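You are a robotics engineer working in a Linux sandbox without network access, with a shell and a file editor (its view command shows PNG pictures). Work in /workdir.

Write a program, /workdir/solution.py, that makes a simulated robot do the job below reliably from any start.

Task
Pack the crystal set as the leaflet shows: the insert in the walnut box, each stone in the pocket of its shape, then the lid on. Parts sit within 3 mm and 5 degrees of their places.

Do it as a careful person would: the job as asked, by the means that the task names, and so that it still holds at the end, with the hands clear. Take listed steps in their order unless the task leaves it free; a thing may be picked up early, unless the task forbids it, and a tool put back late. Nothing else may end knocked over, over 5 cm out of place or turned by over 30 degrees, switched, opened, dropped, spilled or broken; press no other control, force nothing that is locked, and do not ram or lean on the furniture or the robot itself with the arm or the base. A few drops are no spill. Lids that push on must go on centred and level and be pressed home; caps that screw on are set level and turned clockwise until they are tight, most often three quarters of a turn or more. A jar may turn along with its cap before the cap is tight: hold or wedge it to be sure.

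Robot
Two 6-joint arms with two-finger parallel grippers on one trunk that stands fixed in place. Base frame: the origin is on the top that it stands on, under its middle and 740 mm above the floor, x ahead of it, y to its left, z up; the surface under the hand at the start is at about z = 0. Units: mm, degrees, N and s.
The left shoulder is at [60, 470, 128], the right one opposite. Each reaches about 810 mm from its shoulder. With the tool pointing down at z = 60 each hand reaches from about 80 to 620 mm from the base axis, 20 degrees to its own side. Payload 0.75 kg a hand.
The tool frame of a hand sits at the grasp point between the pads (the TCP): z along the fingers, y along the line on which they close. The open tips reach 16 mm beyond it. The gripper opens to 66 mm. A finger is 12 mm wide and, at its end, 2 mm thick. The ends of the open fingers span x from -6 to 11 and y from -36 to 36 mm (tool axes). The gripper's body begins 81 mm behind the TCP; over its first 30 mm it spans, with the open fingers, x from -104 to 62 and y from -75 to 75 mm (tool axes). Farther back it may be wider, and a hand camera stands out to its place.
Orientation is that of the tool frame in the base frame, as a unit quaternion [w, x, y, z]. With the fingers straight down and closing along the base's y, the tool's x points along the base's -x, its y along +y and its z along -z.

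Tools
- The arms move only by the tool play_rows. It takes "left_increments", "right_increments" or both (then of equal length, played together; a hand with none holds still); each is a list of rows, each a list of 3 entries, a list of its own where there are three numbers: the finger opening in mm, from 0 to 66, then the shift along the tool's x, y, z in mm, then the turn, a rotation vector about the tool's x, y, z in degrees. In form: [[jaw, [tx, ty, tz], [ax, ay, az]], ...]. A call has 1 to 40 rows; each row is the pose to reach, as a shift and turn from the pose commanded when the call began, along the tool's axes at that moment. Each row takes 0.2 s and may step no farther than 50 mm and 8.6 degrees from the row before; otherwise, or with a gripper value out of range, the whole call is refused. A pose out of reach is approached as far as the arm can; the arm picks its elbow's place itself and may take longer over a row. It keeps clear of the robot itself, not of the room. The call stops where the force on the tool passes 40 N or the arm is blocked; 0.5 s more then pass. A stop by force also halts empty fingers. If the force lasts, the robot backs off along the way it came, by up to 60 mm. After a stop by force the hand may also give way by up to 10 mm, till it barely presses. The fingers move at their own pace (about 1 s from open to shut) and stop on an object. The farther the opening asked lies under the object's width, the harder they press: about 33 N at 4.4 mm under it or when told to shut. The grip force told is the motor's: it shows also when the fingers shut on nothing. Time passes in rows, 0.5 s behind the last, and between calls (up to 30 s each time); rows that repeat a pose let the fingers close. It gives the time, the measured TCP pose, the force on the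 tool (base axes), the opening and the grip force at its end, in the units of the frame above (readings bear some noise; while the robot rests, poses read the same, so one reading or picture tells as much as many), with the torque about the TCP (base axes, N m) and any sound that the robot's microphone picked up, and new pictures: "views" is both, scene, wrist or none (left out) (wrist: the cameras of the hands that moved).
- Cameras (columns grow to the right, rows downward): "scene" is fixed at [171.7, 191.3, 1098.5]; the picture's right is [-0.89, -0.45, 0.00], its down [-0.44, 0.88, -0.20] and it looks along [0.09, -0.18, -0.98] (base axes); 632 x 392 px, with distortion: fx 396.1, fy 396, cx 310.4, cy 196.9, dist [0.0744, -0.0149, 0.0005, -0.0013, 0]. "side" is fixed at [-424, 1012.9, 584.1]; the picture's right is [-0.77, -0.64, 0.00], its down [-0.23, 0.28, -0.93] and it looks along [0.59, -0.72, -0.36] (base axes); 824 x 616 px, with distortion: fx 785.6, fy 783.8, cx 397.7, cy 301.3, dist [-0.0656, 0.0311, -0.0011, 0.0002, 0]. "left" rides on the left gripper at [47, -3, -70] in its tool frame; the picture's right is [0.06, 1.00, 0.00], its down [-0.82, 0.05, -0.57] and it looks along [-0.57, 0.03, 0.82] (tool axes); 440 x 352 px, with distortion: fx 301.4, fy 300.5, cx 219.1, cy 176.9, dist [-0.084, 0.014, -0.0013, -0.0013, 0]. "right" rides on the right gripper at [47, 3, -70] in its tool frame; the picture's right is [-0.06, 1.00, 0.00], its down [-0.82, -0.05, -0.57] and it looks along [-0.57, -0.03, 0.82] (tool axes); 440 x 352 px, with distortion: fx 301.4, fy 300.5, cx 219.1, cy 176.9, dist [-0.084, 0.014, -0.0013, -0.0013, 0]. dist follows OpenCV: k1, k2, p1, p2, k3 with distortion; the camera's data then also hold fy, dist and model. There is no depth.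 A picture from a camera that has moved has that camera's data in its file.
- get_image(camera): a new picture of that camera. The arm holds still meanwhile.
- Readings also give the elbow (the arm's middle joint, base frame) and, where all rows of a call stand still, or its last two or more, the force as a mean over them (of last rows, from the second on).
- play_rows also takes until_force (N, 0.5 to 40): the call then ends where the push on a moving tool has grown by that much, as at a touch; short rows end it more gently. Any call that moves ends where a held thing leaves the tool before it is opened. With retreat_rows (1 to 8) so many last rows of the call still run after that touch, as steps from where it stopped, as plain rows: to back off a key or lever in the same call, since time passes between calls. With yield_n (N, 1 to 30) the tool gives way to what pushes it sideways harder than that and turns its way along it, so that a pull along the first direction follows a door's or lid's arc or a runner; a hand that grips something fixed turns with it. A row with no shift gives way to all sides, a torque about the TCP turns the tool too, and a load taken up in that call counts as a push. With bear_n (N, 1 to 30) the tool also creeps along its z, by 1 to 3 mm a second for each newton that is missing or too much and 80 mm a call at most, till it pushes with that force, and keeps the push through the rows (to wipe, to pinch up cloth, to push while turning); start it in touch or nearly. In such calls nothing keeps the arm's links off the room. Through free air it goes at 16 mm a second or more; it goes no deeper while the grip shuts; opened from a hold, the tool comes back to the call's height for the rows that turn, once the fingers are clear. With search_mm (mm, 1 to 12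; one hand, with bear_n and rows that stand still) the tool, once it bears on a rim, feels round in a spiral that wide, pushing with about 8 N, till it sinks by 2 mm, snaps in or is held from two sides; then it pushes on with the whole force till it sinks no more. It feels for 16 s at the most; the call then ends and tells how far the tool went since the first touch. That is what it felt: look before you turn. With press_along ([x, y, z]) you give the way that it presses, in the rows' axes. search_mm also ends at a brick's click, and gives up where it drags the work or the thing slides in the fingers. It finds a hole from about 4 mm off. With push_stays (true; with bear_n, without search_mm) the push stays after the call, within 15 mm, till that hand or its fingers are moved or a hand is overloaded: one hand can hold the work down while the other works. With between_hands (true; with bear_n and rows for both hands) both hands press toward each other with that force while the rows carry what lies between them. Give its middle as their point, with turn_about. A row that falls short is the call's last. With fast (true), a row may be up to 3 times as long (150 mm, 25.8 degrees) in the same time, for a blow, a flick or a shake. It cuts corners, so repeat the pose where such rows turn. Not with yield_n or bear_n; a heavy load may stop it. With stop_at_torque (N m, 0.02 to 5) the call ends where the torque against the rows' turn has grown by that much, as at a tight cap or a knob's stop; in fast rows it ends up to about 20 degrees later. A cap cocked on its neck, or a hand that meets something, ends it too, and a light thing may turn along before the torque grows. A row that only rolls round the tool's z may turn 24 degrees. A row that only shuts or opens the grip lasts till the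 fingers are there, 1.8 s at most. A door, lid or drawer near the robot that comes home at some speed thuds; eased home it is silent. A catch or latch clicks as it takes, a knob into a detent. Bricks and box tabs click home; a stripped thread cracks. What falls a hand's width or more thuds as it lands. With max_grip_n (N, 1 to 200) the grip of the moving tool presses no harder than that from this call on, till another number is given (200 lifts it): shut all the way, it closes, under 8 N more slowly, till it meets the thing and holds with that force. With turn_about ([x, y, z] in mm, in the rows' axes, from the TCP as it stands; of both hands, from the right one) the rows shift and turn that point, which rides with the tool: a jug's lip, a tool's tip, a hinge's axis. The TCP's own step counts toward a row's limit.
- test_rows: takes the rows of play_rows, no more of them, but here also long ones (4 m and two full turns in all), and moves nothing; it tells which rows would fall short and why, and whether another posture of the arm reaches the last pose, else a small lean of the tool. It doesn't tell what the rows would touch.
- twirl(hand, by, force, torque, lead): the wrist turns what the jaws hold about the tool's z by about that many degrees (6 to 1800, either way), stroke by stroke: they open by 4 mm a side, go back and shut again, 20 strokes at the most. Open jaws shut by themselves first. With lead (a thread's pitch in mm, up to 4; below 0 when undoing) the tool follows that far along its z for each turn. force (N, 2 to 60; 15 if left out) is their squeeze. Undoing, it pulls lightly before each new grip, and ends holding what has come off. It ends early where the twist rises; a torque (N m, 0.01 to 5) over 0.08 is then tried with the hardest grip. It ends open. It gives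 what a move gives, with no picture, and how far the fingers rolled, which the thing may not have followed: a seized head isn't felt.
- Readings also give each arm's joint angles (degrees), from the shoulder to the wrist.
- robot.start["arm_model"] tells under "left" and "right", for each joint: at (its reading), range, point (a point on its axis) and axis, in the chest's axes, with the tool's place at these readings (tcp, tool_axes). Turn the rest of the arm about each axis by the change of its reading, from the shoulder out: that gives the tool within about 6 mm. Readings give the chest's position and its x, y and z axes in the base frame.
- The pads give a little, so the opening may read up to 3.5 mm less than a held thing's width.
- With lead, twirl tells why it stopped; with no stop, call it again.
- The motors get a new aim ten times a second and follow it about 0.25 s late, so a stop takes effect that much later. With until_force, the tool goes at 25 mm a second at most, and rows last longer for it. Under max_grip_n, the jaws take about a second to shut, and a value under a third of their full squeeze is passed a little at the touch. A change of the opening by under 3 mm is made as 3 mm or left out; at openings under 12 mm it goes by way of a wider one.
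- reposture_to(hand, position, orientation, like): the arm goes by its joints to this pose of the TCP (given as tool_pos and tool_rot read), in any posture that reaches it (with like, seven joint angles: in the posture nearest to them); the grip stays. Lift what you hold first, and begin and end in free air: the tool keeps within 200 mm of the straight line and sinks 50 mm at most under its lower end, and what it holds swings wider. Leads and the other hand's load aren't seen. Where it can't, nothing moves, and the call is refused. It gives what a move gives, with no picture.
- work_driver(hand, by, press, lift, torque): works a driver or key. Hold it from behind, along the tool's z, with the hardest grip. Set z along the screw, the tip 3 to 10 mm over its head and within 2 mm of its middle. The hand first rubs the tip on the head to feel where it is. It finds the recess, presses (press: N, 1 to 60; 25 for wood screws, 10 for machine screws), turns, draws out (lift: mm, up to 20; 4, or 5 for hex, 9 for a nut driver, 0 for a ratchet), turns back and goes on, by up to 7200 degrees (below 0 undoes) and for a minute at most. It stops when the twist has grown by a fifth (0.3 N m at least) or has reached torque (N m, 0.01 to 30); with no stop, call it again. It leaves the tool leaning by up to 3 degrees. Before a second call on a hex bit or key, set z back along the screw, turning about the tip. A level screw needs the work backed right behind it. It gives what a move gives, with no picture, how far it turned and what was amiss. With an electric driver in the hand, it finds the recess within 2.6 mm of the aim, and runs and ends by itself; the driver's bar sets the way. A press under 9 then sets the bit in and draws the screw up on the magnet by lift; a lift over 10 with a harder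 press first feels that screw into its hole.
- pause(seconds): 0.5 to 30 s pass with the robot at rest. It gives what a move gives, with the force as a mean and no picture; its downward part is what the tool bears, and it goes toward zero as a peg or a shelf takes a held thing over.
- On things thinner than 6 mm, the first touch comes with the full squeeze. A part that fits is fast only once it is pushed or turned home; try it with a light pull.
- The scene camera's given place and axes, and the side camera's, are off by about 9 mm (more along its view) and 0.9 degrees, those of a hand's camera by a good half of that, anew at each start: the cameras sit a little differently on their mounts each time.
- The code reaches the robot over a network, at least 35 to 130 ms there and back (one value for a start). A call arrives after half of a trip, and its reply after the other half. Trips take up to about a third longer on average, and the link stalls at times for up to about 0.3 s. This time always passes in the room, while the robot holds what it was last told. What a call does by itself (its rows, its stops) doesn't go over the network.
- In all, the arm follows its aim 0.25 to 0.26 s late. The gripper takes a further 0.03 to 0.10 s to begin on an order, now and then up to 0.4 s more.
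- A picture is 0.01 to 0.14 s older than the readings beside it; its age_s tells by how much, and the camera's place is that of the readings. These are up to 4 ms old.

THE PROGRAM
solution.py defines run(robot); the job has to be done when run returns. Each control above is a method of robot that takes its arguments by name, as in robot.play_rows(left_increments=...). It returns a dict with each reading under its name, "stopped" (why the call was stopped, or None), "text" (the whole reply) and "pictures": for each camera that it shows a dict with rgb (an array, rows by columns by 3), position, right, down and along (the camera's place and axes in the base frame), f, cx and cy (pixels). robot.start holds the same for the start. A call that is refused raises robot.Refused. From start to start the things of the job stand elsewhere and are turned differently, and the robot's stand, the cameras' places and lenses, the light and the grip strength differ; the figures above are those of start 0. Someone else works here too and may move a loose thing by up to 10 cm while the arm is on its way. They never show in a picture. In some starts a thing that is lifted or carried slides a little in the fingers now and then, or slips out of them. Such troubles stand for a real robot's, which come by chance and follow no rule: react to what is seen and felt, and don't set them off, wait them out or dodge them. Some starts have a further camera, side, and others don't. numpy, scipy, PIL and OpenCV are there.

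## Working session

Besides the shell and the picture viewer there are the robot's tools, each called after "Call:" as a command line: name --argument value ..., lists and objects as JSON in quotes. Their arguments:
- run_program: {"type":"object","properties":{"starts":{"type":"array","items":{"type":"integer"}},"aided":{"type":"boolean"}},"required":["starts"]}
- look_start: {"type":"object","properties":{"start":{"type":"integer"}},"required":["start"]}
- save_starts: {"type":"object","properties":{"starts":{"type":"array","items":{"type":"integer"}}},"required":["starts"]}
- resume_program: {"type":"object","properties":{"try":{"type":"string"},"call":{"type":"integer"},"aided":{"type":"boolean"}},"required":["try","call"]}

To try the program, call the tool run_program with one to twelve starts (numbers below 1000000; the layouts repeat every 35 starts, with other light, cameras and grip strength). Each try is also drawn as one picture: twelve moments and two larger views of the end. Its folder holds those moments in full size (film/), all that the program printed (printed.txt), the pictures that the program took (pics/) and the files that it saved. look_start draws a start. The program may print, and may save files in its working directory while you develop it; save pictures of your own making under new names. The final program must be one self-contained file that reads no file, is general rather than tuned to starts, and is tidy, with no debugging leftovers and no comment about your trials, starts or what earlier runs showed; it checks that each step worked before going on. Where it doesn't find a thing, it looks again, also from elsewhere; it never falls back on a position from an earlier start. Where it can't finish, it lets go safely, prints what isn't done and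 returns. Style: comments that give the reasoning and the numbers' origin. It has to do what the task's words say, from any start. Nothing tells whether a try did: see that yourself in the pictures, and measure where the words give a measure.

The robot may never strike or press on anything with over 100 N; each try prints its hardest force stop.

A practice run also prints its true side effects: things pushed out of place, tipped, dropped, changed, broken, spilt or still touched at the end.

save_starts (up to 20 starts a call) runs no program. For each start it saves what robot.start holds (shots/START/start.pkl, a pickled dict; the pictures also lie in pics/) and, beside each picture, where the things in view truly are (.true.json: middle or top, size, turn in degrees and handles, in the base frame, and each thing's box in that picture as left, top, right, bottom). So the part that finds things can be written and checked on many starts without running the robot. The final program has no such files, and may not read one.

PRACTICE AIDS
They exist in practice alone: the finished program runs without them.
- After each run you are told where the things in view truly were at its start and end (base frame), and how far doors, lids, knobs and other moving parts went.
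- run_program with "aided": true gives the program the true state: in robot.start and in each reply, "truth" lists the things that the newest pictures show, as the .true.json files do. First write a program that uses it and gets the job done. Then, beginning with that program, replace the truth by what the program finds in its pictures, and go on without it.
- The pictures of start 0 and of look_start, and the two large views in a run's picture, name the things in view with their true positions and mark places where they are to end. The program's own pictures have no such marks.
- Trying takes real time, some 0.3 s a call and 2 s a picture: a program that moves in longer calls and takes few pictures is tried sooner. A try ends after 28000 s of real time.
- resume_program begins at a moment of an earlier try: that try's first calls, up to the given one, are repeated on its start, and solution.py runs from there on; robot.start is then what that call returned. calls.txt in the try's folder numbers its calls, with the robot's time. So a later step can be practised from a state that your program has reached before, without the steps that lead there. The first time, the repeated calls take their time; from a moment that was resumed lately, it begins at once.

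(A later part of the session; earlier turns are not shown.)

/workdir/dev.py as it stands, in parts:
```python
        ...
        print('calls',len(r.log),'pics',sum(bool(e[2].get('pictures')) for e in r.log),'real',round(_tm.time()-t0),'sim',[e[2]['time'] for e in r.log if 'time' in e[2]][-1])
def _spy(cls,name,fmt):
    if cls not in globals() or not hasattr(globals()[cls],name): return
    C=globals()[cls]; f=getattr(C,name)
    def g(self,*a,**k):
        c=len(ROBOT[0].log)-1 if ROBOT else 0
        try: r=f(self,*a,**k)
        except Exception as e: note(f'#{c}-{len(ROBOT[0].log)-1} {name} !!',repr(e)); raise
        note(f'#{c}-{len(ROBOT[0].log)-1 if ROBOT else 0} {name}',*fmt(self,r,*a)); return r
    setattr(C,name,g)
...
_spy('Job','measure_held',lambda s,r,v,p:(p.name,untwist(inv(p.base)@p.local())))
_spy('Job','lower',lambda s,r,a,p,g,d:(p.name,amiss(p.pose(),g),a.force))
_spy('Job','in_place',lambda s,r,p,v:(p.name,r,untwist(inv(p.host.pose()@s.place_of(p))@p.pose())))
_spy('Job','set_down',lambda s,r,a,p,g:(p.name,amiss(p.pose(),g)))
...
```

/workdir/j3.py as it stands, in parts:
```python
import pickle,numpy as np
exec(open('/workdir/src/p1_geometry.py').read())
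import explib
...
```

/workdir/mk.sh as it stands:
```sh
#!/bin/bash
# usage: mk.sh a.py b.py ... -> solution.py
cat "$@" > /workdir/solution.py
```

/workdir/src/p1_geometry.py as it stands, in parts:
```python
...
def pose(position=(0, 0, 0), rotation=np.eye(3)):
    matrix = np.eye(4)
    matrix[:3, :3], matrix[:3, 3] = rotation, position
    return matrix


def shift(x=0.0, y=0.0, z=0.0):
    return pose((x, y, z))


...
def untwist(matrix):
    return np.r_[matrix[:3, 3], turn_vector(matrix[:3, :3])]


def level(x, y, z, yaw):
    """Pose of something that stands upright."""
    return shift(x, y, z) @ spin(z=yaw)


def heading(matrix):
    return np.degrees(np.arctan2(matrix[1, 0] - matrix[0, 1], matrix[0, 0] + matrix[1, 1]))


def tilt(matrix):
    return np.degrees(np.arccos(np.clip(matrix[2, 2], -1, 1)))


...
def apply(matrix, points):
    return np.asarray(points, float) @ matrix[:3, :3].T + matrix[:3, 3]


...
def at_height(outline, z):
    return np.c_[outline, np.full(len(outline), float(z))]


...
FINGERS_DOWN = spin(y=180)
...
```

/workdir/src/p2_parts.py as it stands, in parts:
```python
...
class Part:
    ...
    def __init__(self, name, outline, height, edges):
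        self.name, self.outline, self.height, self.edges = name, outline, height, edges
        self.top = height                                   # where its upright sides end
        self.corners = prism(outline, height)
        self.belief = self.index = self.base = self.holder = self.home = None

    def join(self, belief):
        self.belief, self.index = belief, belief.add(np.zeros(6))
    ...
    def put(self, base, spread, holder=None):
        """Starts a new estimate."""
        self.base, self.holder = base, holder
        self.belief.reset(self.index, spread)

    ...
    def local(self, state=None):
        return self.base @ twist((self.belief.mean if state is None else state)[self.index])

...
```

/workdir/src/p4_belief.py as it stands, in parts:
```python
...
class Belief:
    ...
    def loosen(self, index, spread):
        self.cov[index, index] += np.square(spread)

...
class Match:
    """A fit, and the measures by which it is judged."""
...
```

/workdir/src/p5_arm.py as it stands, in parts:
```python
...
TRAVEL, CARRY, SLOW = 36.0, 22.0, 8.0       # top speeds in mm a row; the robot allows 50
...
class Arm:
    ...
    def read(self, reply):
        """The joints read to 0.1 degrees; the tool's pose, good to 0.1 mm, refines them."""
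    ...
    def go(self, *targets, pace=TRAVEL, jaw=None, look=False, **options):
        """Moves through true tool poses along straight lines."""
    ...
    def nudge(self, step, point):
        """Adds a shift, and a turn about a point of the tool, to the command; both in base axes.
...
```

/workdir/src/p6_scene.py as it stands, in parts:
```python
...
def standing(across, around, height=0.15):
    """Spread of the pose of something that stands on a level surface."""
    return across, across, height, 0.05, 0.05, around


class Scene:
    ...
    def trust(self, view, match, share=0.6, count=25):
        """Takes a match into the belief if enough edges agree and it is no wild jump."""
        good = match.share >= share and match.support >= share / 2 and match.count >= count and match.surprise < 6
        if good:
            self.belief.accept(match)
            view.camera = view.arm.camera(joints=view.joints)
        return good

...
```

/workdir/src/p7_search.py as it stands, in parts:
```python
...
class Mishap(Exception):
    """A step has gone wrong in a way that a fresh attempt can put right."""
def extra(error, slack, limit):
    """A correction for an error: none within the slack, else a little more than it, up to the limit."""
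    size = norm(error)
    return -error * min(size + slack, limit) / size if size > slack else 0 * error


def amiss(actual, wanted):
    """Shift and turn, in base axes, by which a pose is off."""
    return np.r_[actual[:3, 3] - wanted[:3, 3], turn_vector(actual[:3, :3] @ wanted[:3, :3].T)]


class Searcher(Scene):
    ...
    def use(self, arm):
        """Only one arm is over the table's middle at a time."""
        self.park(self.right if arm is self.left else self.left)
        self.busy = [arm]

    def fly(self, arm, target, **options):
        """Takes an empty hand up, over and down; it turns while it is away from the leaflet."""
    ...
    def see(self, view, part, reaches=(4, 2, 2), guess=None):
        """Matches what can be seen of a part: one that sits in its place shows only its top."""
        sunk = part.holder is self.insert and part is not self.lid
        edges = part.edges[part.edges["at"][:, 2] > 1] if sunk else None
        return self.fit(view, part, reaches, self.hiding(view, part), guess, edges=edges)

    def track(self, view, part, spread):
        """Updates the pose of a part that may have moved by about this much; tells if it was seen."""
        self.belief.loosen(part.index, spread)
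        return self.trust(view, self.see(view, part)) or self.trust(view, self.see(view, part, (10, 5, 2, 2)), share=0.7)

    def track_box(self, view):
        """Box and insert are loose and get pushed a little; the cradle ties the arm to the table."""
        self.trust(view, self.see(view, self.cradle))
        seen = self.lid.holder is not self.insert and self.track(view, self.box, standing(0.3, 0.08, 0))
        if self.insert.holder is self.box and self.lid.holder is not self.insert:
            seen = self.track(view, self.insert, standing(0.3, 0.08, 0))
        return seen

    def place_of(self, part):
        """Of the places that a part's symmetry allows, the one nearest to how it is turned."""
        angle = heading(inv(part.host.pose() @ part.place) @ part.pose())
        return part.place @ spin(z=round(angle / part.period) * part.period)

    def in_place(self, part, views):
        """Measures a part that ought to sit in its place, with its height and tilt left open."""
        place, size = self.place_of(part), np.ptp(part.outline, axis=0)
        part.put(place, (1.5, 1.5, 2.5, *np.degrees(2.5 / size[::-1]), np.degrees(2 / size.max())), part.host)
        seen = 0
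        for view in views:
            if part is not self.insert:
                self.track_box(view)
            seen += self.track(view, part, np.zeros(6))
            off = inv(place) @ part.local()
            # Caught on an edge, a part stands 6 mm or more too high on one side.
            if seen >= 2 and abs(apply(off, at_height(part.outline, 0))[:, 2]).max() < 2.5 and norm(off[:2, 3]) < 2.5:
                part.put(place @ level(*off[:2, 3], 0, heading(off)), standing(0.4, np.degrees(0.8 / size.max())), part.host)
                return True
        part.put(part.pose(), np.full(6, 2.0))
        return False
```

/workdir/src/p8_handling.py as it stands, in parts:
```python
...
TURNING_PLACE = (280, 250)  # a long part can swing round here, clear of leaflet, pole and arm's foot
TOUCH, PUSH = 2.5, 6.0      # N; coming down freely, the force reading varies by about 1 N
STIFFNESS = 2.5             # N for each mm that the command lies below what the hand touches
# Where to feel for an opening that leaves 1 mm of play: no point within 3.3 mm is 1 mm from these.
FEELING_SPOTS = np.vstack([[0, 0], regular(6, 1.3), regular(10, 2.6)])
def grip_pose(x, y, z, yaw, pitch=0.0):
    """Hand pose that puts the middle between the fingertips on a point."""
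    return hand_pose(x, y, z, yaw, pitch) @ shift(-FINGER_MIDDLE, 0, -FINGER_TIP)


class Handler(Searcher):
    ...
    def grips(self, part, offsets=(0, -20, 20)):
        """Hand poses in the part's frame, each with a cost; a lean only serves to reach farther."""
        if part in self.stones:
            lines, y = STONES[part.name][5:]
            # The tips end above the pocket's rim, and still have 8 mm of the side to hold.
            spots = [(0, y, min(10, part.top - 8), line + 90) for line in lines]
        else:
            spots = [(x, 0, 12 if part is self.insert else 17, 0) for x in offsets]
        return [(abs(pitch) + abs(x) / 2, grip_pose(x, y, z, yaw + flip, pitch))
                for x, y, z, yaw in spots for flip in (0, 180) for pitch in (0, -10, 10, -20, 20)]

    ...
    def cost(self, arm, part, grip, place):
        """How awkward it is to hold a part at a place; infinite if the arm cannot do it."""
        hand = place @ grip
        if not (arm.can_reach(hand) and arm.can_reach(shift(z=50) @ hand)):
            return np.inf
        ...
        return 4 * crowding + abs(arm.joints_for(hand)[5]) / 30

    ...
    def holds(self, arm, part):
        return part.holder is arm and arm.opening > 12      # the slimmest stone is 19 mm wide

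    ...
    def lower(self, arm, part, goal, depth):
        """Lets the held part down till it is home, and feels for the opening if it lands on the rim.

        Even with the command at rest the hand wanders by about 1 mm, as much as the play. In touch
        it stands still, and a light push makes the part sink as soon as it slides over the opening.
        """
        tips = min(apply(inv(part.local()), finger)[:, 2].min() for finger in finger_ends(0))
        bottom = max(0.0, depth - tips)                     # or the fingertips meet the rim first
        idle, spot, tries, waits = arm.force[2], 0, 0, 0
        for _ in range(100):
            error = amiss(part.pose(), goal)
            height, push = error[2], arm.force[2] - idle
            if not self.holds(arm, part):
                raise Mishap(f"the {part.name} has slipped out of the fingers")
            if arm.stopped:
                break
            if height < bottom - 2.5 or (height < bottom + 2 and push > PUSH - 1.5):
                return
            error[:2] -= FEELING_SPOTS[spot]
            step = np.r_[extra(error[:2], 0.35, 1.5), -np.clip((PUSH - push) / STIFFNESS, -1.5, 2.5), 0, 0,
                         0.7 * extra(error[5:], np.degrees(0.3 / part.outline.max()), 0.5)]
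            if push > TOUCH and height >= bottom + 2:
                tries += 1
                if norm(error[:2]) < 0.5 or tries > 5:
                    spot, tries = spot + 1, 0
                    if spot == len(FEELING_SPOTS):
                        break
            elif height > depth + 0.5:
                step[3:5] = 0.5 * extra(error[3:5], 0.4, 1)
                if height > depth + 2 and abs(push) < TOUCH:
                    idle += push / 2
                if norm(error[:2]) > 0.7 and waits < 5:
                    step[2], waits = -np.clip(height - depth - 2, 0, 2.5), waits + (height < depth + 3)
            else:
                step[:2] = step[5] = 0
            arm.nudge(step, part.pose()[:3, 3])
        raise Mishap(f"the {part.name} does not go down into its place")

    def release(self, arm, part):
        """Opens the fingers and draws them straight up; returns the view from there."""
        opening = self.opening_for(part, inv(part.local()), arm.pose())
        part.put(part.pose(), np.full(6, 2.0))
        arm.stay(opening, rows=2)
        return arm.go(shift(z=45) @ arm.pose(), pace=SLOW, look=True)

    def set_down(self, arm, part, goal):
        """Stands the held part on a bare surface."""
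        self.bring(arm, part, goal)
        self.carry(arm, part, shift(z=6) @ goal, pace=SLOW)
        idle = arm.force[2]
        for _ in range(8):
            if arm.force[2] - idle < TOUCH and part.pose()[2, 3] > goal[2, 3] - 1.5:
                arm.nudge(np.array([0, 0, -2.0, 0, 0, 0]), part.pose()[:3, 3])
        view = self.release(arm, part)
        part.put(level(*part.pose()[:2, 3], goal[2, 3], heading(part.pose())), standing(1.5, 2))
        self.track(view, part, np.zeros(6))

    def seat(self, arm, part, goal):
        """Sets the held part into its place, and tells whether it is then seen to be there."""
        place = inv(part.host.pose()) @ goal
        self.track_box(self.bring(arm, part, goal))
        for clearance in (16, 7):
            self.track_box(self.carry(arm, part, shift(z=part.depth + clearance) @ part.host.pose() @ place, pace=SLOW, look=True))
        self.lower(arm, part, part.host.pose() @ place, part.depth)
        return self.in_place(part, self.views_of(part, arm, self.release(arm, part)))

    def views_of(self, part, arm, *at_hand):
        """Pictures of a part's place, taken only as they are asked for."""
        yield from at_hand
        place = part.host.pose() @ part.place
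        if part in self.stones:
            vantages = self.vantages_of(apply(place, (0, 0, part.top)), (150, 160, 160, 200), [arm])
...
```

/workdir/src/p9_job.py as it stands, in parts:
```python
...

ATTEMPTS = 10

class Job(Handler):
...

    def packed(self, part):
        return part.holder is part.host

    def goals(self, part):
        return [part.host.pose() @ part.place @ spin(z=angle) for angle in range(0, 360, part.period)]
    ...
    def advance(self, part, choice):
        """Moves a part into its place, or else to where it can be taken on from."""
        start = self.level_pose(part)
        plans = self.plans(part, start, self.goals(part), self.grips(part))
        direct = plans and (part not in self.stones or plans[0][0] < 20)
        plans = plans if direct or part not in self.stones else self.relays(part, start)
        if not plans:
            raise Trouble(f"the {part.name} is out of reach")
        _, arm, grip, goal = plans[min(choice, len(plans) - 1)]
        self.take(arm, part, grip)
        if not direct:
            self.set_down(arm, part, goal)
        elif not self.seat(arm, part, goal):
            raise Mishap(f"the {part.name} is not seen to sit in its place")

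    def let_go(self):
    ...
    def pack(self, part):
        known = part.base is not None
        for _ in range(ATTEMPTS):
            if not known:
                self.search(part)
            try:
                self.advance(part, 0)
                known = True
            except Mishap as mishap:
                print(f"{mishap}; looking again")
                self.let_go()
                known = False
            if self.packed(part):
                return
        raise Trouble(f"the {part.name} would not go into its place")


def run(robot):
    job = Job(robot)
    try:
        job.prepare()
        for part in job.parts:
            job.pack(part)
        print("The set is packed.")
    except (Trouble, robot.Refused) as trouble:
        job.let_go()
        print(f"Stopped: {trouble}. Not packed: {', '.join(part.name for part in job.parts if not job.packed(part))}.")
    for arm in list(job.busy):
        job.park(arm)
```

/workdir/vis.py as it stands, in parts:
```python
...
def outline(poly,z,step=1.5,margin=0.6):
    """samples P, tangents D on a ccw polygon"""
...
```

```bash
cd /workdir
cat > ed.py <<'E'
def sub(p,old,new,cnt=1):
    p='/workdir/'+p; s=open(p).read(); assert old in s,(p,old); open(p,'w').write(s.replace(old,new) if cnt==0 else s.replace(old,new,cnt))
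def between(p,a,b,new):
    p='/workdir/'+p; s=open(p).read(); i=s.index(a); j=s.index(b,i) if b else len(s); open(p,'w').write(s[:i]+new+s[j:])
P1,P2,P3,P4,P5,P6,P7,P8,P9=['src/p%s.py'%n for n in('1_geometry','2_parts','3_vision','4_belief','5_arm','6_scene','7_search','8_handling','9_job')]
E
python3 - <<'E'
from ed import *
sub(P2,"        self.belief = self.index = self.base = self.holder = self.home = None\n","        self.belief = self.index = self.base = self.holder = self.home = None\n        self.packed = False\n")
between(P7,"    def in_place(",None,'''    def measure(self, part, views):
        """How far a part that was let go at its place is off it; None if it is not seen there."""
        place, size = self.place_of(part), np.ptp(part.outline, axis=0)
        spread = (1.5, 1.5, 2.5, *np.degrees(2.5 / size[::-1]), np.degrees(2 / size.max()))
        guesses, seen = [inv(part.host.pose()) @ part.pose(), place], 0
        part.put(guesses[0], spread, part.host)
        for view in views:
            self.track_box(view, part)
            if seen:
                seen += self.track(view, part, np.zeros(6))
            else:
                fits = [(self.see(view, part, (8, 4, 2, 2), inv(view.camera) @ part.host.pose() @ guess)) for guess in guesses]
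                seen += self.trust(view, max(fits, key=Match.merit), share=0.7)
            if seen == 2:
                return inv(place) @ part.local()
        return None
''')
between(P7,"    def track_box(","    def place_of",'''    def track_box(self, view, unsure=None):
        """Box and insert are loose and get pushed a little; the cradle ties the arm to the table."""
        self.trust(view, self.see(view, self.cradle))
        self.belief.loosen(self.box.index, standing(0.4, 0.1, 0))
        for part in (self.box, self.insert):
            if part is not unsure and part.holder in (self.cradle, self.box) and self.lid.holder is not self.insert:
                self.track(view, part, standing(0.1, 0.03, 0))

''')
sub(P8,"12 if part is self.insert else 17","9 if part is self.insert else 15")
sub(P8,'''        return part.holder is arm and arm.opening > 12      # the slimmest stone is 19 mm wide''','''        """The slimmest stone is 19 mm wide."""
        return part.holder is arm and arm.opening > 12 and "left the tool" not in str(arm.stopped)''')
between(P8,"        idle, spot, tries, waits = ","    def release",'''        idle, spot, tries, waits = arm.force[2], 0, 0, 0
        for _ in range(100):
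            error = amiss(part.pose(), goal)
            height, push = error[2], arm.force[2] - idle
            if not self.holds(arm, part):
                raise Mishap(f"the {part.name} has slipped out of the fingers")
            # A tight fit resists more the deeper it is in, by up to about 2 N a millimetre.
            wanted = min(PUSH + 4 * max(0.0, depth - height), FIRM)
            inside = height < depth - 3.5
            if height < bottom - 2.5 or (height < bottom + 1 and push > PUSH) or (inside and (arm.stopped or push > FIRM - 4)):
                return
            if arm.stopped:
                break
            error[:2] -= FEELING_SPOTS[spot]
            step = np.r_[extra(error[:2], 0.35, 1.5), -np.clip((wanted - push) / STIFFNESS, -1.5, 2.5), 0, 0,
                         0.7 * extra(error[5:], np.degrees(0.3 / part.outline.max()), 0.5)]
            if push > wanted - TOUCH and not inside:
                tries += 1
                if norm(error[:2]) < 0.5 or tries > 5:
                    spot, tries = spot + 1, 0
                    if spot == len(FEELING_SPOTS):
                        break
            elif height > depth + 0.5 and push < TOUCH:
                step[3:5] = 0.5 * extra(error[3:5], 0.4, 1)
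                if height > depth + 2:
                    idle += push / 2
                if norm(error[:2]) > 0.7 and waits < 5:
                    step[2], waits = -np.clip(height - depth - 2, 0, 2.5), waits + (height < depth + 3)
            elif height < depth - 1.5:
                step[:2] = step[5] = 0
            arm.nudge(step, part.pose()[:3, 3])
        raise Mishap(f"the {part.name} does not go down into its place")

    def press(self, arm, part, x):
        """Presses a part home with the fingertips, set on its top at this x."""
        self.use(arm)
        place, top = part.host.pose() @ self.place_of(part), part.pose()
        spots = [grip_pose(x, 0, part.height, yaw, pitch) for pitch in (0, -10, 10) for yaw in (0, 180)]
        spot = min(spots, key=lambda spot: self.cost(arm, part, spot, place) + 10 * tilt(FINGERS_DOWN @ spot))
        hand = level(*(top @ spot)[:3, 3], heading(top)) @ pose(rotation=spot[:3, :3])
        self.fly(arm, shift(z=25) @ hand, jaw=0 if part in self.stones else 28)
        arm.go(shift(z=5) @ hand, pace=SLOW)
        idle = arm.force[2]
        for _ in range(25):
            push = arm.force[2] - idle
            if arm.stopped or push > FIRM - 2 or amiss(arm.pose(), place @ spot)[2] < -4:
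                break
            error = amiss(arm.pose(), hand)
            arm.nudge(np.r_[extra(error[:2], 0.7, 1.5) * (push < TOUCH), -min(3.0, (FIRM - push) / STIFFNESS / 1.5), 0, 0, 0], arm.pose()[:3, 3])
        part.put(place, np.full(6, 2.0))
        return arm.go(shift(z=45) @ hand, pace=SLOW, look=True)

''')
sub(P8,"TOUCH, PUSH = 2.5, 6.0      # N; coming down freely, the force reading varies by about 1 N","TOUCH, PUSH = 2.5, 6.0      # N; coming down freely, the force reading varies by about 1 N\nFIRM = 32.0                 # N; push fits take up to 25 N, and the robot stops at 40 N")
sub(P8,'''        return self.in_place(part, self.views_of(part, arm, self.release(arm, part)))
''','''        view = self.release(arm, part)
        for presses in range(5):
            off = self.measure(part, self.views_of(part, arm, view))
            if off is None:
                break
            lifts = apply(off, at_height(part.outline, 0))[:, 2]
            if lifts.max() > part.depth - 1.5 or norm(off[:2, 3]) > 2.5:
                break
            if lifts.max() < 1.2 or (presses and lifts.max() < 2.2):
                part.put(self.place_of(part) @ level(*off[:2, 3], 0, heading(off)), standing(0.3, np.degrees(0.6 / part.outline.max())), part.host)
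                part.packed = True
                return
            # The webs between the pockets lie 20, 60 and 100 mm from the middle.
            x = 0 if part in self.stones else np.sign(off[2, 0]) * (100 if abs(off[2, 0]) * part.outline.max() > 1 else 20)
            view = self.press(arm, part, x)
        part.put(part.pose(), np.full(6, 2.0))
        raise Mishap(f"the {part.name} is not seen to sit in its place")
''')
sub(P9,'''        if not direct:
            self.set_down(arm, part, goal)
        elif not self.seat(arm, part, goal):
            raise Mishap(f"the {part.name} is not seen to sit in its place")
''','''        (self.seat if direct else self.set_down)(arm, part, goal)
''')
sub(P9,'''    def packed(self, part):
        return part.holder is part.host

''','')
sub(P9,"self.packed(part)","part.packed"); sub(P9,"job.packed(part)","part.packed")
sub('dev.py',"_spy('Job','in_place',lambda s,r,p,v:(p.name,r,untwist(inv(p.host.pose()@s.place_of(p))@p.pose())))","_spy('Job','measure',lambda s,r,p,v:(p.name,None if r is None else untwist(r),TRUE(p)))\n_spy('Job','press',lambda s,r,a,p,x:(p.name,x,TRUE(p)))")
sub('dev.py',"def _spy(",'''def TRUE(p):
    for e in ROBOT[0].log[::-1][:3]:
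        for t in e[2].get('truth') or []:
            if p.name in t['name']: return 'true',t['centre'],t['yaw'],t['tilt'],t['foot_top_z']
def _spy(''')
sub('dev.py',"(p.name,amiss(p.pose(),g),a.force)","(p.name,amiss(p.pose(),g),a.force,TRUE(p))")
sub(P9,"ATTEMPTS = 10","ATTEMPTS = 5")
E
./mk.sh src/p*.py dev.py
```

```text
(no output)
```

Call:
run_program --starts '[0]' --aided true

```text
start 0: the program ran to its end; ended at 303 s after 107 calls; force stops 0; side effects: none; picture: runs/011_start0/film.png
truly, at the start (base frame, mm): pocket insert middle [369.0, 217.0, 11.0], turned -8.0 degrees; jasper cube middle [342.0, -324.0, 15.0], turned -48.0 degrees; carnelian drop middle [257.0, -288.0, 15.0], turned 7.0 degrees; calcite star middle [231.0, -380.0, 15.0], turned -53.0 degrees; aventurine heart middle [367.0, -232.0, 15.0], turned -98.0 degrees; amazonite oval middle [199.0, -318.0, 15.0], turned -3.0 degrees; lapis diamond middle [286.0, -352.0, 15.0], turned -88.0 degrees; amethyst point middle [312.0, -261.0, 18.0], turned -43.0 degrees; walnut lid middle [518.0, 392.0, 17.0], turned -147.0 degrees; sorting tray middle [299.0, -306.0, 5.0], turned -63.0 degrees; walnut box middle [274.0, 10.0, 10.0], turned -90.0 degrees; leaflet middle [628.0, 10.0, 133.0], turned -90.0 degrees; barrel bead middle [258.0, -509.0, 22.0], turned -90.0 degrees; faceted bead middle [370.0, -565.0, 18.0], turned -90.0 degrees; wheel bead middle [314.0, -565.0, 15.0], turned -90.0 degrees; bead board middle [314.0, -565.0, 7.0], turned -90.0 degrees
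truly, at the end (base frame, mm): pocket insert middle [275.0, 8.0, 25.0], turned -90.0 degrees; jasper cube middle [342.0, -324.0, 15.0], turned -48.0 degrees; carnelian drop middle [257.0, -288.0, 15.0], turned 7.0 degrees; calcite star middle [231.0, -380.0, 15.0], turned -53.0 degrees; aventurine heart middle [367.0, -232.0, 15.0], turned -98.0 degrees; amazonite oval middle [199.0, -318.0, 15.0], turned -3.0 degrees; lapis diamond middle [286.0, -352.0, 15.0], turned -88.0 degrees; amethyst point middle [312.0, -261.0, 18.0], turned -43.0 degrees; walnut lid middle [518.0, 392.0, 17.0], turned -147.0 degrees; barrel bead middle [258.0, -509.0, 22.0], turned -90.0 degrees; sorting tray middle [299.0, -306.0, 5.0], turned -63.0 degrees; round bead middle [258.0, -565.0, 19.0], turned -90.0 degrees; wheel bead middle [314.0, -565.0, 15.0], turned -90.0 degrees; bead board middle [314.0, -565.0, 7.0], turned -90.0 degrees; faceted bead middle [370.0, -565.0, 18.0], turned -90.0 degrees; wheel bead middle [258.0, -621.0, 15.0], turned -90.0 degrees
the insert is not seen to sit in its place; looking again
Stopped: the insert is nowhere to be seen. Not packed: insert, cube, drop, star, heart, oval, diamond, amethyst, lid.
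calls 108 pics 66 real 193 sim 303.2
```

```bash
cd /workdir && wc -l src/*.py dev.py && cat src/p1_geometry.py src/p2_parts.py
```

```text
  155 src/p1_geometry.py
  165 src/p2_parts.py
  188 src/p3_vision.py
   85 src/p4_belief.py
  163 src/p5_arm.py
  188 src/p6_scene.py
  148 src/p7_search.py
  255 src/p8_handling.py
   91 src/p9_job.py
   78 dev.py
 1516 total
"""Pack the crystal set: the insert into the box, each stone into its pocket, the lid on.

The pockets and the box leave only about 1 mm of play, while the arms' readings are off by
several millimetres and degrees. So every picture of a hand's camera is matched against edge
models of the parts and of the fingers, and one Kalman filter learns from these matches both
where the parts are and how the arms and cameras are off. Units are mm, degrees and N.
"""
import cv2
import numpy as np
from numpy.linalg import inv, norm, solve

# ---------------------------------------------------------------------------- geometry


def turn(vector):
    """Rotation matrix of a rotation vector in degrees."""
    return cv2.Rodrigues(np.radians(np.asarray(vector, float)))[0]


def turn_vector(rotation):
    """Rotation vector in degrees; the skew part keeps its precision for tiny turns."""
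    skew = (rotation - rotation.T)[[2, 0, 1], [1, 2, 0]] / 2
    cosine = (np.trace(rotation) - 1) / 2
    if cosine < -0.9:
        return np.degrees(cv2.Rodrigues(rotation)[0].ravel())
    return np.degrees(skew / np.sinc(np.arctan2(norm(skew), cosine) / np.pi))


def pose(position=(0, 0, 0), rotation=np.eye(3)):
    matrix = np.eye(4)
    matrix[:3, :3], matrix[:3, 3] = rotation, position
    return matrix


def shift(x=0.0, y=0.0, z=0.0):
    return pose((x, y, z))


def spin(x=0.0, y=0.0, z=0.0):
    return pose(rotation=turn((x, y, z)))


def twist(step):
    """Pose of a shift and a rotation vector, six numbers in all."""
    return pose(step[:3], turn(step[3:]))


def untwist(matrix):
    return np.r_[matrix[:3, 3], turn_vector(matrix[:3, :3])]


def level(x, y, z, yaw):
    """Pose of something that stands upright."""
    return shift(x, y, z) @ spin(z=yaw)


def heading(matrix):
    return np.degrees(np.arctan2(matrix[1, 0] - matrix[0, 1], matrix[0, 0] + matrix[1, 1]))


def tilt(matrix):
    return np.degrees(np.arccos(np.clip(matrix[2, 2], -1, 1)))


def upright(matrix):
    return level(*matrix[:3, 3], heading(matrix))


def wrap(angle, period=360):
    return (angle + period / 2) % period - period / 2


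def apply(matrix, points):
    return np.asarray(points, float) @ matrix[:3, :3].T + matrix[:3, 3]


def nearest_rotation(matrix):
    left, _, right = np.linalg.svd(matrix)
    return left @ right


def at_height(outline, z):
    return np.c_[outline, np.full(len(outline), float(z))]


def rectangle(length, width):
    return np.array([[-1, -1], [1, -1], [1, 1], [-1, 1]]) * [length / 2, width / 2]


def regular(corners, *radii):
    """Polygon round the origin, with a corner on +x; the radii take turns."""
    angles = np.arange(corners) * 2 * np.pi / corners
    return np.c_[np.cos(angles), np.sin(angles)] * np.resize(radii, corners)[:, None]


def mirrored(half):
    """Whole outline from its x >= 0 half, which is listed from bottom to top."""
    return np.array(half + [(-x, y) for x, y in half[::-1] if x > 0], float)


def gap(first, second):
    """Distance between the convex hulls of two sets of points in a plane; below 0 they overlap."""
    ways = regular(48, 1).T
    return ((second[:, :2] @ ways).min(0) - (first[:, :2] @ ways).max(0)).max()


def widened(outline, margin):
    """Anticlockwise outline with every side moved outward by the margin."""
    sides = np.roll(outline, -1, 0) - outline
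    after = sides[:, ::-1] * [1, -1] / norm(sides, axis=1)[:, None]
    before = np.roll(after, 1, 0)
    return outline + margin * (before + after) / (1 + (before * after).sum(1))[:, None]


# ---------------------------------------------------------------------------- the arms

# Link lengths are the distances between the joint axes in robot.start["arm_model"].
SHOULDER = {"left": np.array([60.0, 470, 128]), "right": np.array([60.0, -470, 128])}
UPPER_ARM, FOREARM, HAND = np.array([59.5, 0, 300]), 300.0, 199.8
FINGERS_DOWN = spin(y=180)


def forward(side, joints):
    """Tool pose for waist, shoulder, elbow, forearm roll, wrist pitch and hand roll."""
    upper = turn((0, 0, joints[0])) @ turn((0, joints[1], 0))
    fore = upper @ turn((0, joints[2], 0))
    hand = fore @ turn((0, 0, joints[3])) @ turn((0, joints[4], 0)) @ turn((0, 0, joints[5]))
    return pose(SHOULDER[side] + upper @ UPPER_ARM + FOREARM * fore[:, 2] + HAND * hand[:, 2], hand)


def inverse(side, tool):
    """Joints (elbow up) for a tool pose; out of reach they are those of the stretched arm."""
    wrist = tool[:3, 3] - HAND * tool[:3, 2] - SHOULDER[side]
    upper, crank = norm(UPPER_ARM), np.arctan2(UPPER_ARM[0], UPPER_ARM[2])
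    bend = np.arccos(np.clip((wrist @ wrist - upper ** 2 - FOREARM ** 2) / (2 * upper * FOREARM), -1, 1))
    lean = np.arctan2(norm(wrist[:2]), wrist[2]) - np.arctan2(FOREARM * np.sin(bend), upper + FOREARM * np.cos(bend))
    arm = np.degrees([np.arctan2(wrist[1], wrist[0]), lean - crank, bend + crank])
    rest = (turn((0, 0, arm[0])) @ turn((0, arm[1] + arm[2], 0))).T @ tool[:3, :3]
    return np.r_[arm, np.degrees([np.arctan2(rest[1, 2], rest[0, 2]), np.arccos(np.clip(rest[2, 2], -1, 1)),
                                  np.arctan2(rest[2, 1], -rest[2, 0])])]


def reachable(side, tool):
    """Inside the joint ranges with a margin, and away from the stretched elbow and wrist."""
    joints = inverse(side, tool)
    return bool(np.all(joints > [-120, -60, 36, -70, 20, -166]) and np.all(joints < [120, 62, 165, 70, 118, 166]))


def camera_mount(side):
    """The hand camera's place in the tool frame, as the robot's description gives it."""
    sign = 1 if side == "left" else -1
    right, along = np.array([0.06 * sign, 0.998, 0]), np.array([-0.574, 0.034 * sign, 0.818])
    return pose((47, -3 * sign, -70), nearest_rotation(np.c_[right, np.cross(along, right), along]))


# ---------------------------------------------------------------------------- the parts
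# Sizes were measured on the set by fitting these outlines to many pictures. A part's frame has
# its origin in the middle of its underside, x along its length and z up.

BOX_SIZE, BOX_INSIDE, BOX_FLOOR = (296.0, 58.0, 20.0), (286.4, 48.4), 4.0
CRADLE_SIZE, CRADLE_INSIDE = (334.6, 88.6, 8.9), (299.6, 61.6)
INSERT_SIZE, POCKET_PITCH, POCKET_DEPTH, POCKET_PLAY = (284.5, 46.6, 22.0), 40.0, 8.0, 1.0
LID_SIZE, LABEL_SIZE, LABEL_DOTS = (296.0, 58.0, 34.0), (150.5, 36.3), (31.6, -9.5)
TRAY_FLOOR = 4.0
TABLE_COLOUR = np.array([190.0, 172.0, 130.0])      # the pictures are balanced to this

# In the leaflet's order, which is also that of the pockets along the insert's x. Each entry:
# pocket outline, height of the straight sides, whole height, colour of the top, the angle after
# which the shape repeats, and where flat pads hold it still: the directions of the line between
# them, and that line's y.
STONES = {
    "cube": (rectangle(23.07, 23.07), 21, 21, (205, 100, 82), 90, (0, 90), 0),
    "drop": (mirrored([(0, -14.15), (7.08, -11.89), (11.44, -6.32), (11.58, 0.07), (7.98, 7.43), (1.7, 15.96)]),
             21, 21, (238, 152, 85), 360, (0,), -3),
    "star": (regular(12, 17.39, 10.5), 21, 21, (245, 222, 110), 60, (0, 60, 120), 0),
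    "heart": (mirrored([(0, -15.36), (7.73, -8.76), (13.46, -1.48), (15.09, 5.13), (12.21, 11.32), (6.4, 13.09), (0, 9.3)]),
              21, 21, (135, 208, 140), 360, (0,), 4.5),
    "oval": (mirrored([(2.48, -17.11), (6.78, -13.56), (9.57, -7.49), (10.58, 0), (9.57, 7.49), (6.78, 13.56), (2.48, 17.11)]),
             21, 21, (140, 228, 215), 180, (0,), 0),
    "diamond": (regular(4, 13.27, 18.76), 21, 21, (95, 120, 210), 180, (35.3, 144.7), 0),
    "amethyst": (regular(6, 13.68), 15.7, 28, (148, 105, 192), 60, (30, 90, 150), 0),
}

# A sample of a model's edge: its point, the edge's direction, the normal of the upright face
# that it bounds, and the mix of red, green and blue that rises along that normal, once for when
# the face is turned to the camera and once for when it is turned away.
EDGE = np.dtype([(name, float, 3) for name in ("at", "along", "normal", "facing", "averted")])
LIGHTER, DARKER, HIDDEN = np.full(3, 1 / 3), np.full(3, -1 / 3), np.zeros(3)


def rim(outline, z, facing, averted, step, hollow=False):
    """Edge samples round an anticlockwise outline; corners are left out, being blurred."""
    samples = []
    for start, end in zip(outline, np.roll(outline, -1, 0)):
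        length = norm(end - start)
        along = (end - start) / length
        normal = np.array([along[1], -along[0]]) * (-1 if hollow else 1)
        count = max(1, round((length - 1.4) / step))
        for distance in 0.7 + (np.arange(count) + 0.5) * (length - 1.4) / count:
            samples.append(((*(start + distance * along), z), (*along, 0), (*normal, 0), facing, averted))
    return np.array(samples, EDGE)


def prism(outline, height):
    return np.vstack([at_height(outline, 0), at_height(outline, height)])


class Part:
    """A rigid thing: its shape, its edges and the estimate of its pose.

    The pose is kept relative to its holder, which is an arm, another part or None for the table.
    """

    def __init__(self, name, outline, height, edges):
        self.name, self.outline, self.height, self.edges = name, outline, height, edges
        self.top = height                                   # where its upright sides end
        self.corners = prism(outline, height)
        self.belief = self.index = self.base = self.holder = self.home = None
        self.packed = False

    def join(self, belief):
        self.belief, self.index = belief, belief.add(np.zeros(6))
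        return self

    def belongs(self, host, place, depth, period=360):
        """Its place in the packed set, how deep it sinks into it, and after what turn it fits again."""
        self.host, self.place, self.depth, self.period = host, place, depth, period
        return self

    def put(self, base, spread, holder=None):
        """Starts a new estimate."""
        self.base, self.holder = base, holder
        self.belief.reset(self.index, spread)

    @property
    def unknowns(self):
        return np.r_[self.index, self.holder.unknowns] if self.holder else self.index

    def local(self, state=None):
        return self.base @ twist((self.belief.mean if state is None else state)[self.index])

    def pose(self, state=None):
        return self.holder.pose(state) @ self.local(state) if self.holder else self.local(state)

    def body(self):
        return apply(self.pose(), self.corners)

    def width(self, grip):
        """Width between the pads of a hand that has this pose in the part's frame."""
        return np.ptp(self.corners @ grip[:3, 1])


def make_cradle():
    """The light frame that is nailed to the table round the box: the one thing that cannot move."""
    outline, top = rectangle(*CRADLE_SIZE[:2]), CRADLE_SIZE[2]
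    return Part("cradle", outline, top, np.concatenate([
        rim(rectangle(*CRADLE_INSIDE), top, LIGHTER, HIDDEN, 4), rim(outline, top, DARKER, DARKER, 4)]))


def make_box():
    outline, top = rectangle(*BOX_SIZE[:2]), BOX_SIZE[2]
    return Part("box", outline, top, np.concatenate([
        rim(outline, top, DARKER, LIGHTER, 4), rim(rectangle(*BOX_INSIDE), top, DARKER, DARKER, 4, hollow=True)]))


def pocket_place(number):
    """Pose, in the insert's frame, of a stone that sits in its pocket."""
    return shift(POCKET_PITCH * (number - (len(STONES) - 1) / 2), 0, INSERT_SIZE[2] - POCKET_DEPTH)


def make_insert():
    """Blue less some red lifts the grey insert above table, cradle and walnut alike."""
    outline, top = rectangle(*INSERT_SIZE[:2]), INSERT_SIZE[2]
    pockets = [rim(entry[0] + pocket_place(number)[:2, 3], top, DARKER, DARKER, 2, hollow=True)
               for number, entry in enumerate(STONES.values())]
    return Part("insert", outline, top, np.concatenate([rim(outline, top, DARKER, (0.5, 0, -1.5), 3)] + pockets))


def make_lid():
    outline, top = rectangle(*LID_SIZE[:2]), LID_SIZE[2]
    return Part("lid", outline, top, np.concatenate([
        rim(outline, top, DARKER, LIGHTER, 4), rim(outline, 0, LIGHTER, HIDDEN, 4), rim(rectangle(*LABEL_SIZE), top, DARKER, DARKER, 2)]))


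def make_stone(name):
    """A stone's top is lighter than its sides, and its own hue sets it off from all else."""
    pocket, shoulder, height, colour = STONES[name][:4]
    outline = widened(pocket, -POCKET_PLAY)
    hue = colour - np.mean(colour)
    hue /= norm(hue)
    stone = Part(name, outline, height, np.concatenate([rim(outline, shoulder, DARKER, -hue, 1), rim(outline, 0, -hue, HIDDEN, 1.5)]))
    stone.top, stone.corners = shoulder, np.vstack([prism(outline, shoulder), [0, 0, height]])
    stone.hue = hue
    return stone


# Corners of a finger's silhouette in the tool frame (y counted from its pad), triangulated from
# pictures at several openings: back of the finger, the tip's three corners, the inner edge's root.
FINGER = np.array([(13.9, 13.9, -12), (8.2, 1.7, 16.1), (8.2, 0, 16.1), (-1.7, -0.1, 16.1), (-22.3, 5.7, -40)])
FINGER_TIP, FINGER_MIDDLE = 16.1, 2.5


def finger_ends(opening):
    """The last 14 mm of each finger, which is what comes down between the stones."""
    end = np.vstack([FINGER[1:4], (-1.7, 1.7, 16.1), (11, 7.8, 2), (11, 0, 2), (-7, 4, 2), (-7, 0, 2)])
    return [(end + [0, opening / 2, 0]) * [1, sign, 1] for sign in (1, -1)]


def finger_edges(opening):
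    samples = []
    for sign in (1, -1):
        corners = (FINGER + [0, opening / 2, 0]) * [1, sign, 1]
        for first, shares in ((0, np.linspace(0, 0.95, 20)), (2, np.linspace(0.15, 0.85, 10)), (3, np.linspace(0.04, 1, 30))):
            side = corners[first + 1] - corners[first]
            outward = np.cross(corners[first] - [47, 0, -70], side) * sign
            samples += [(corners[first] + share * side, side / norm(side), outward / norm(outward), LIGHTER, LIGHTER)
                        for share in shares]
    return np.array(samples, EDGE)
```

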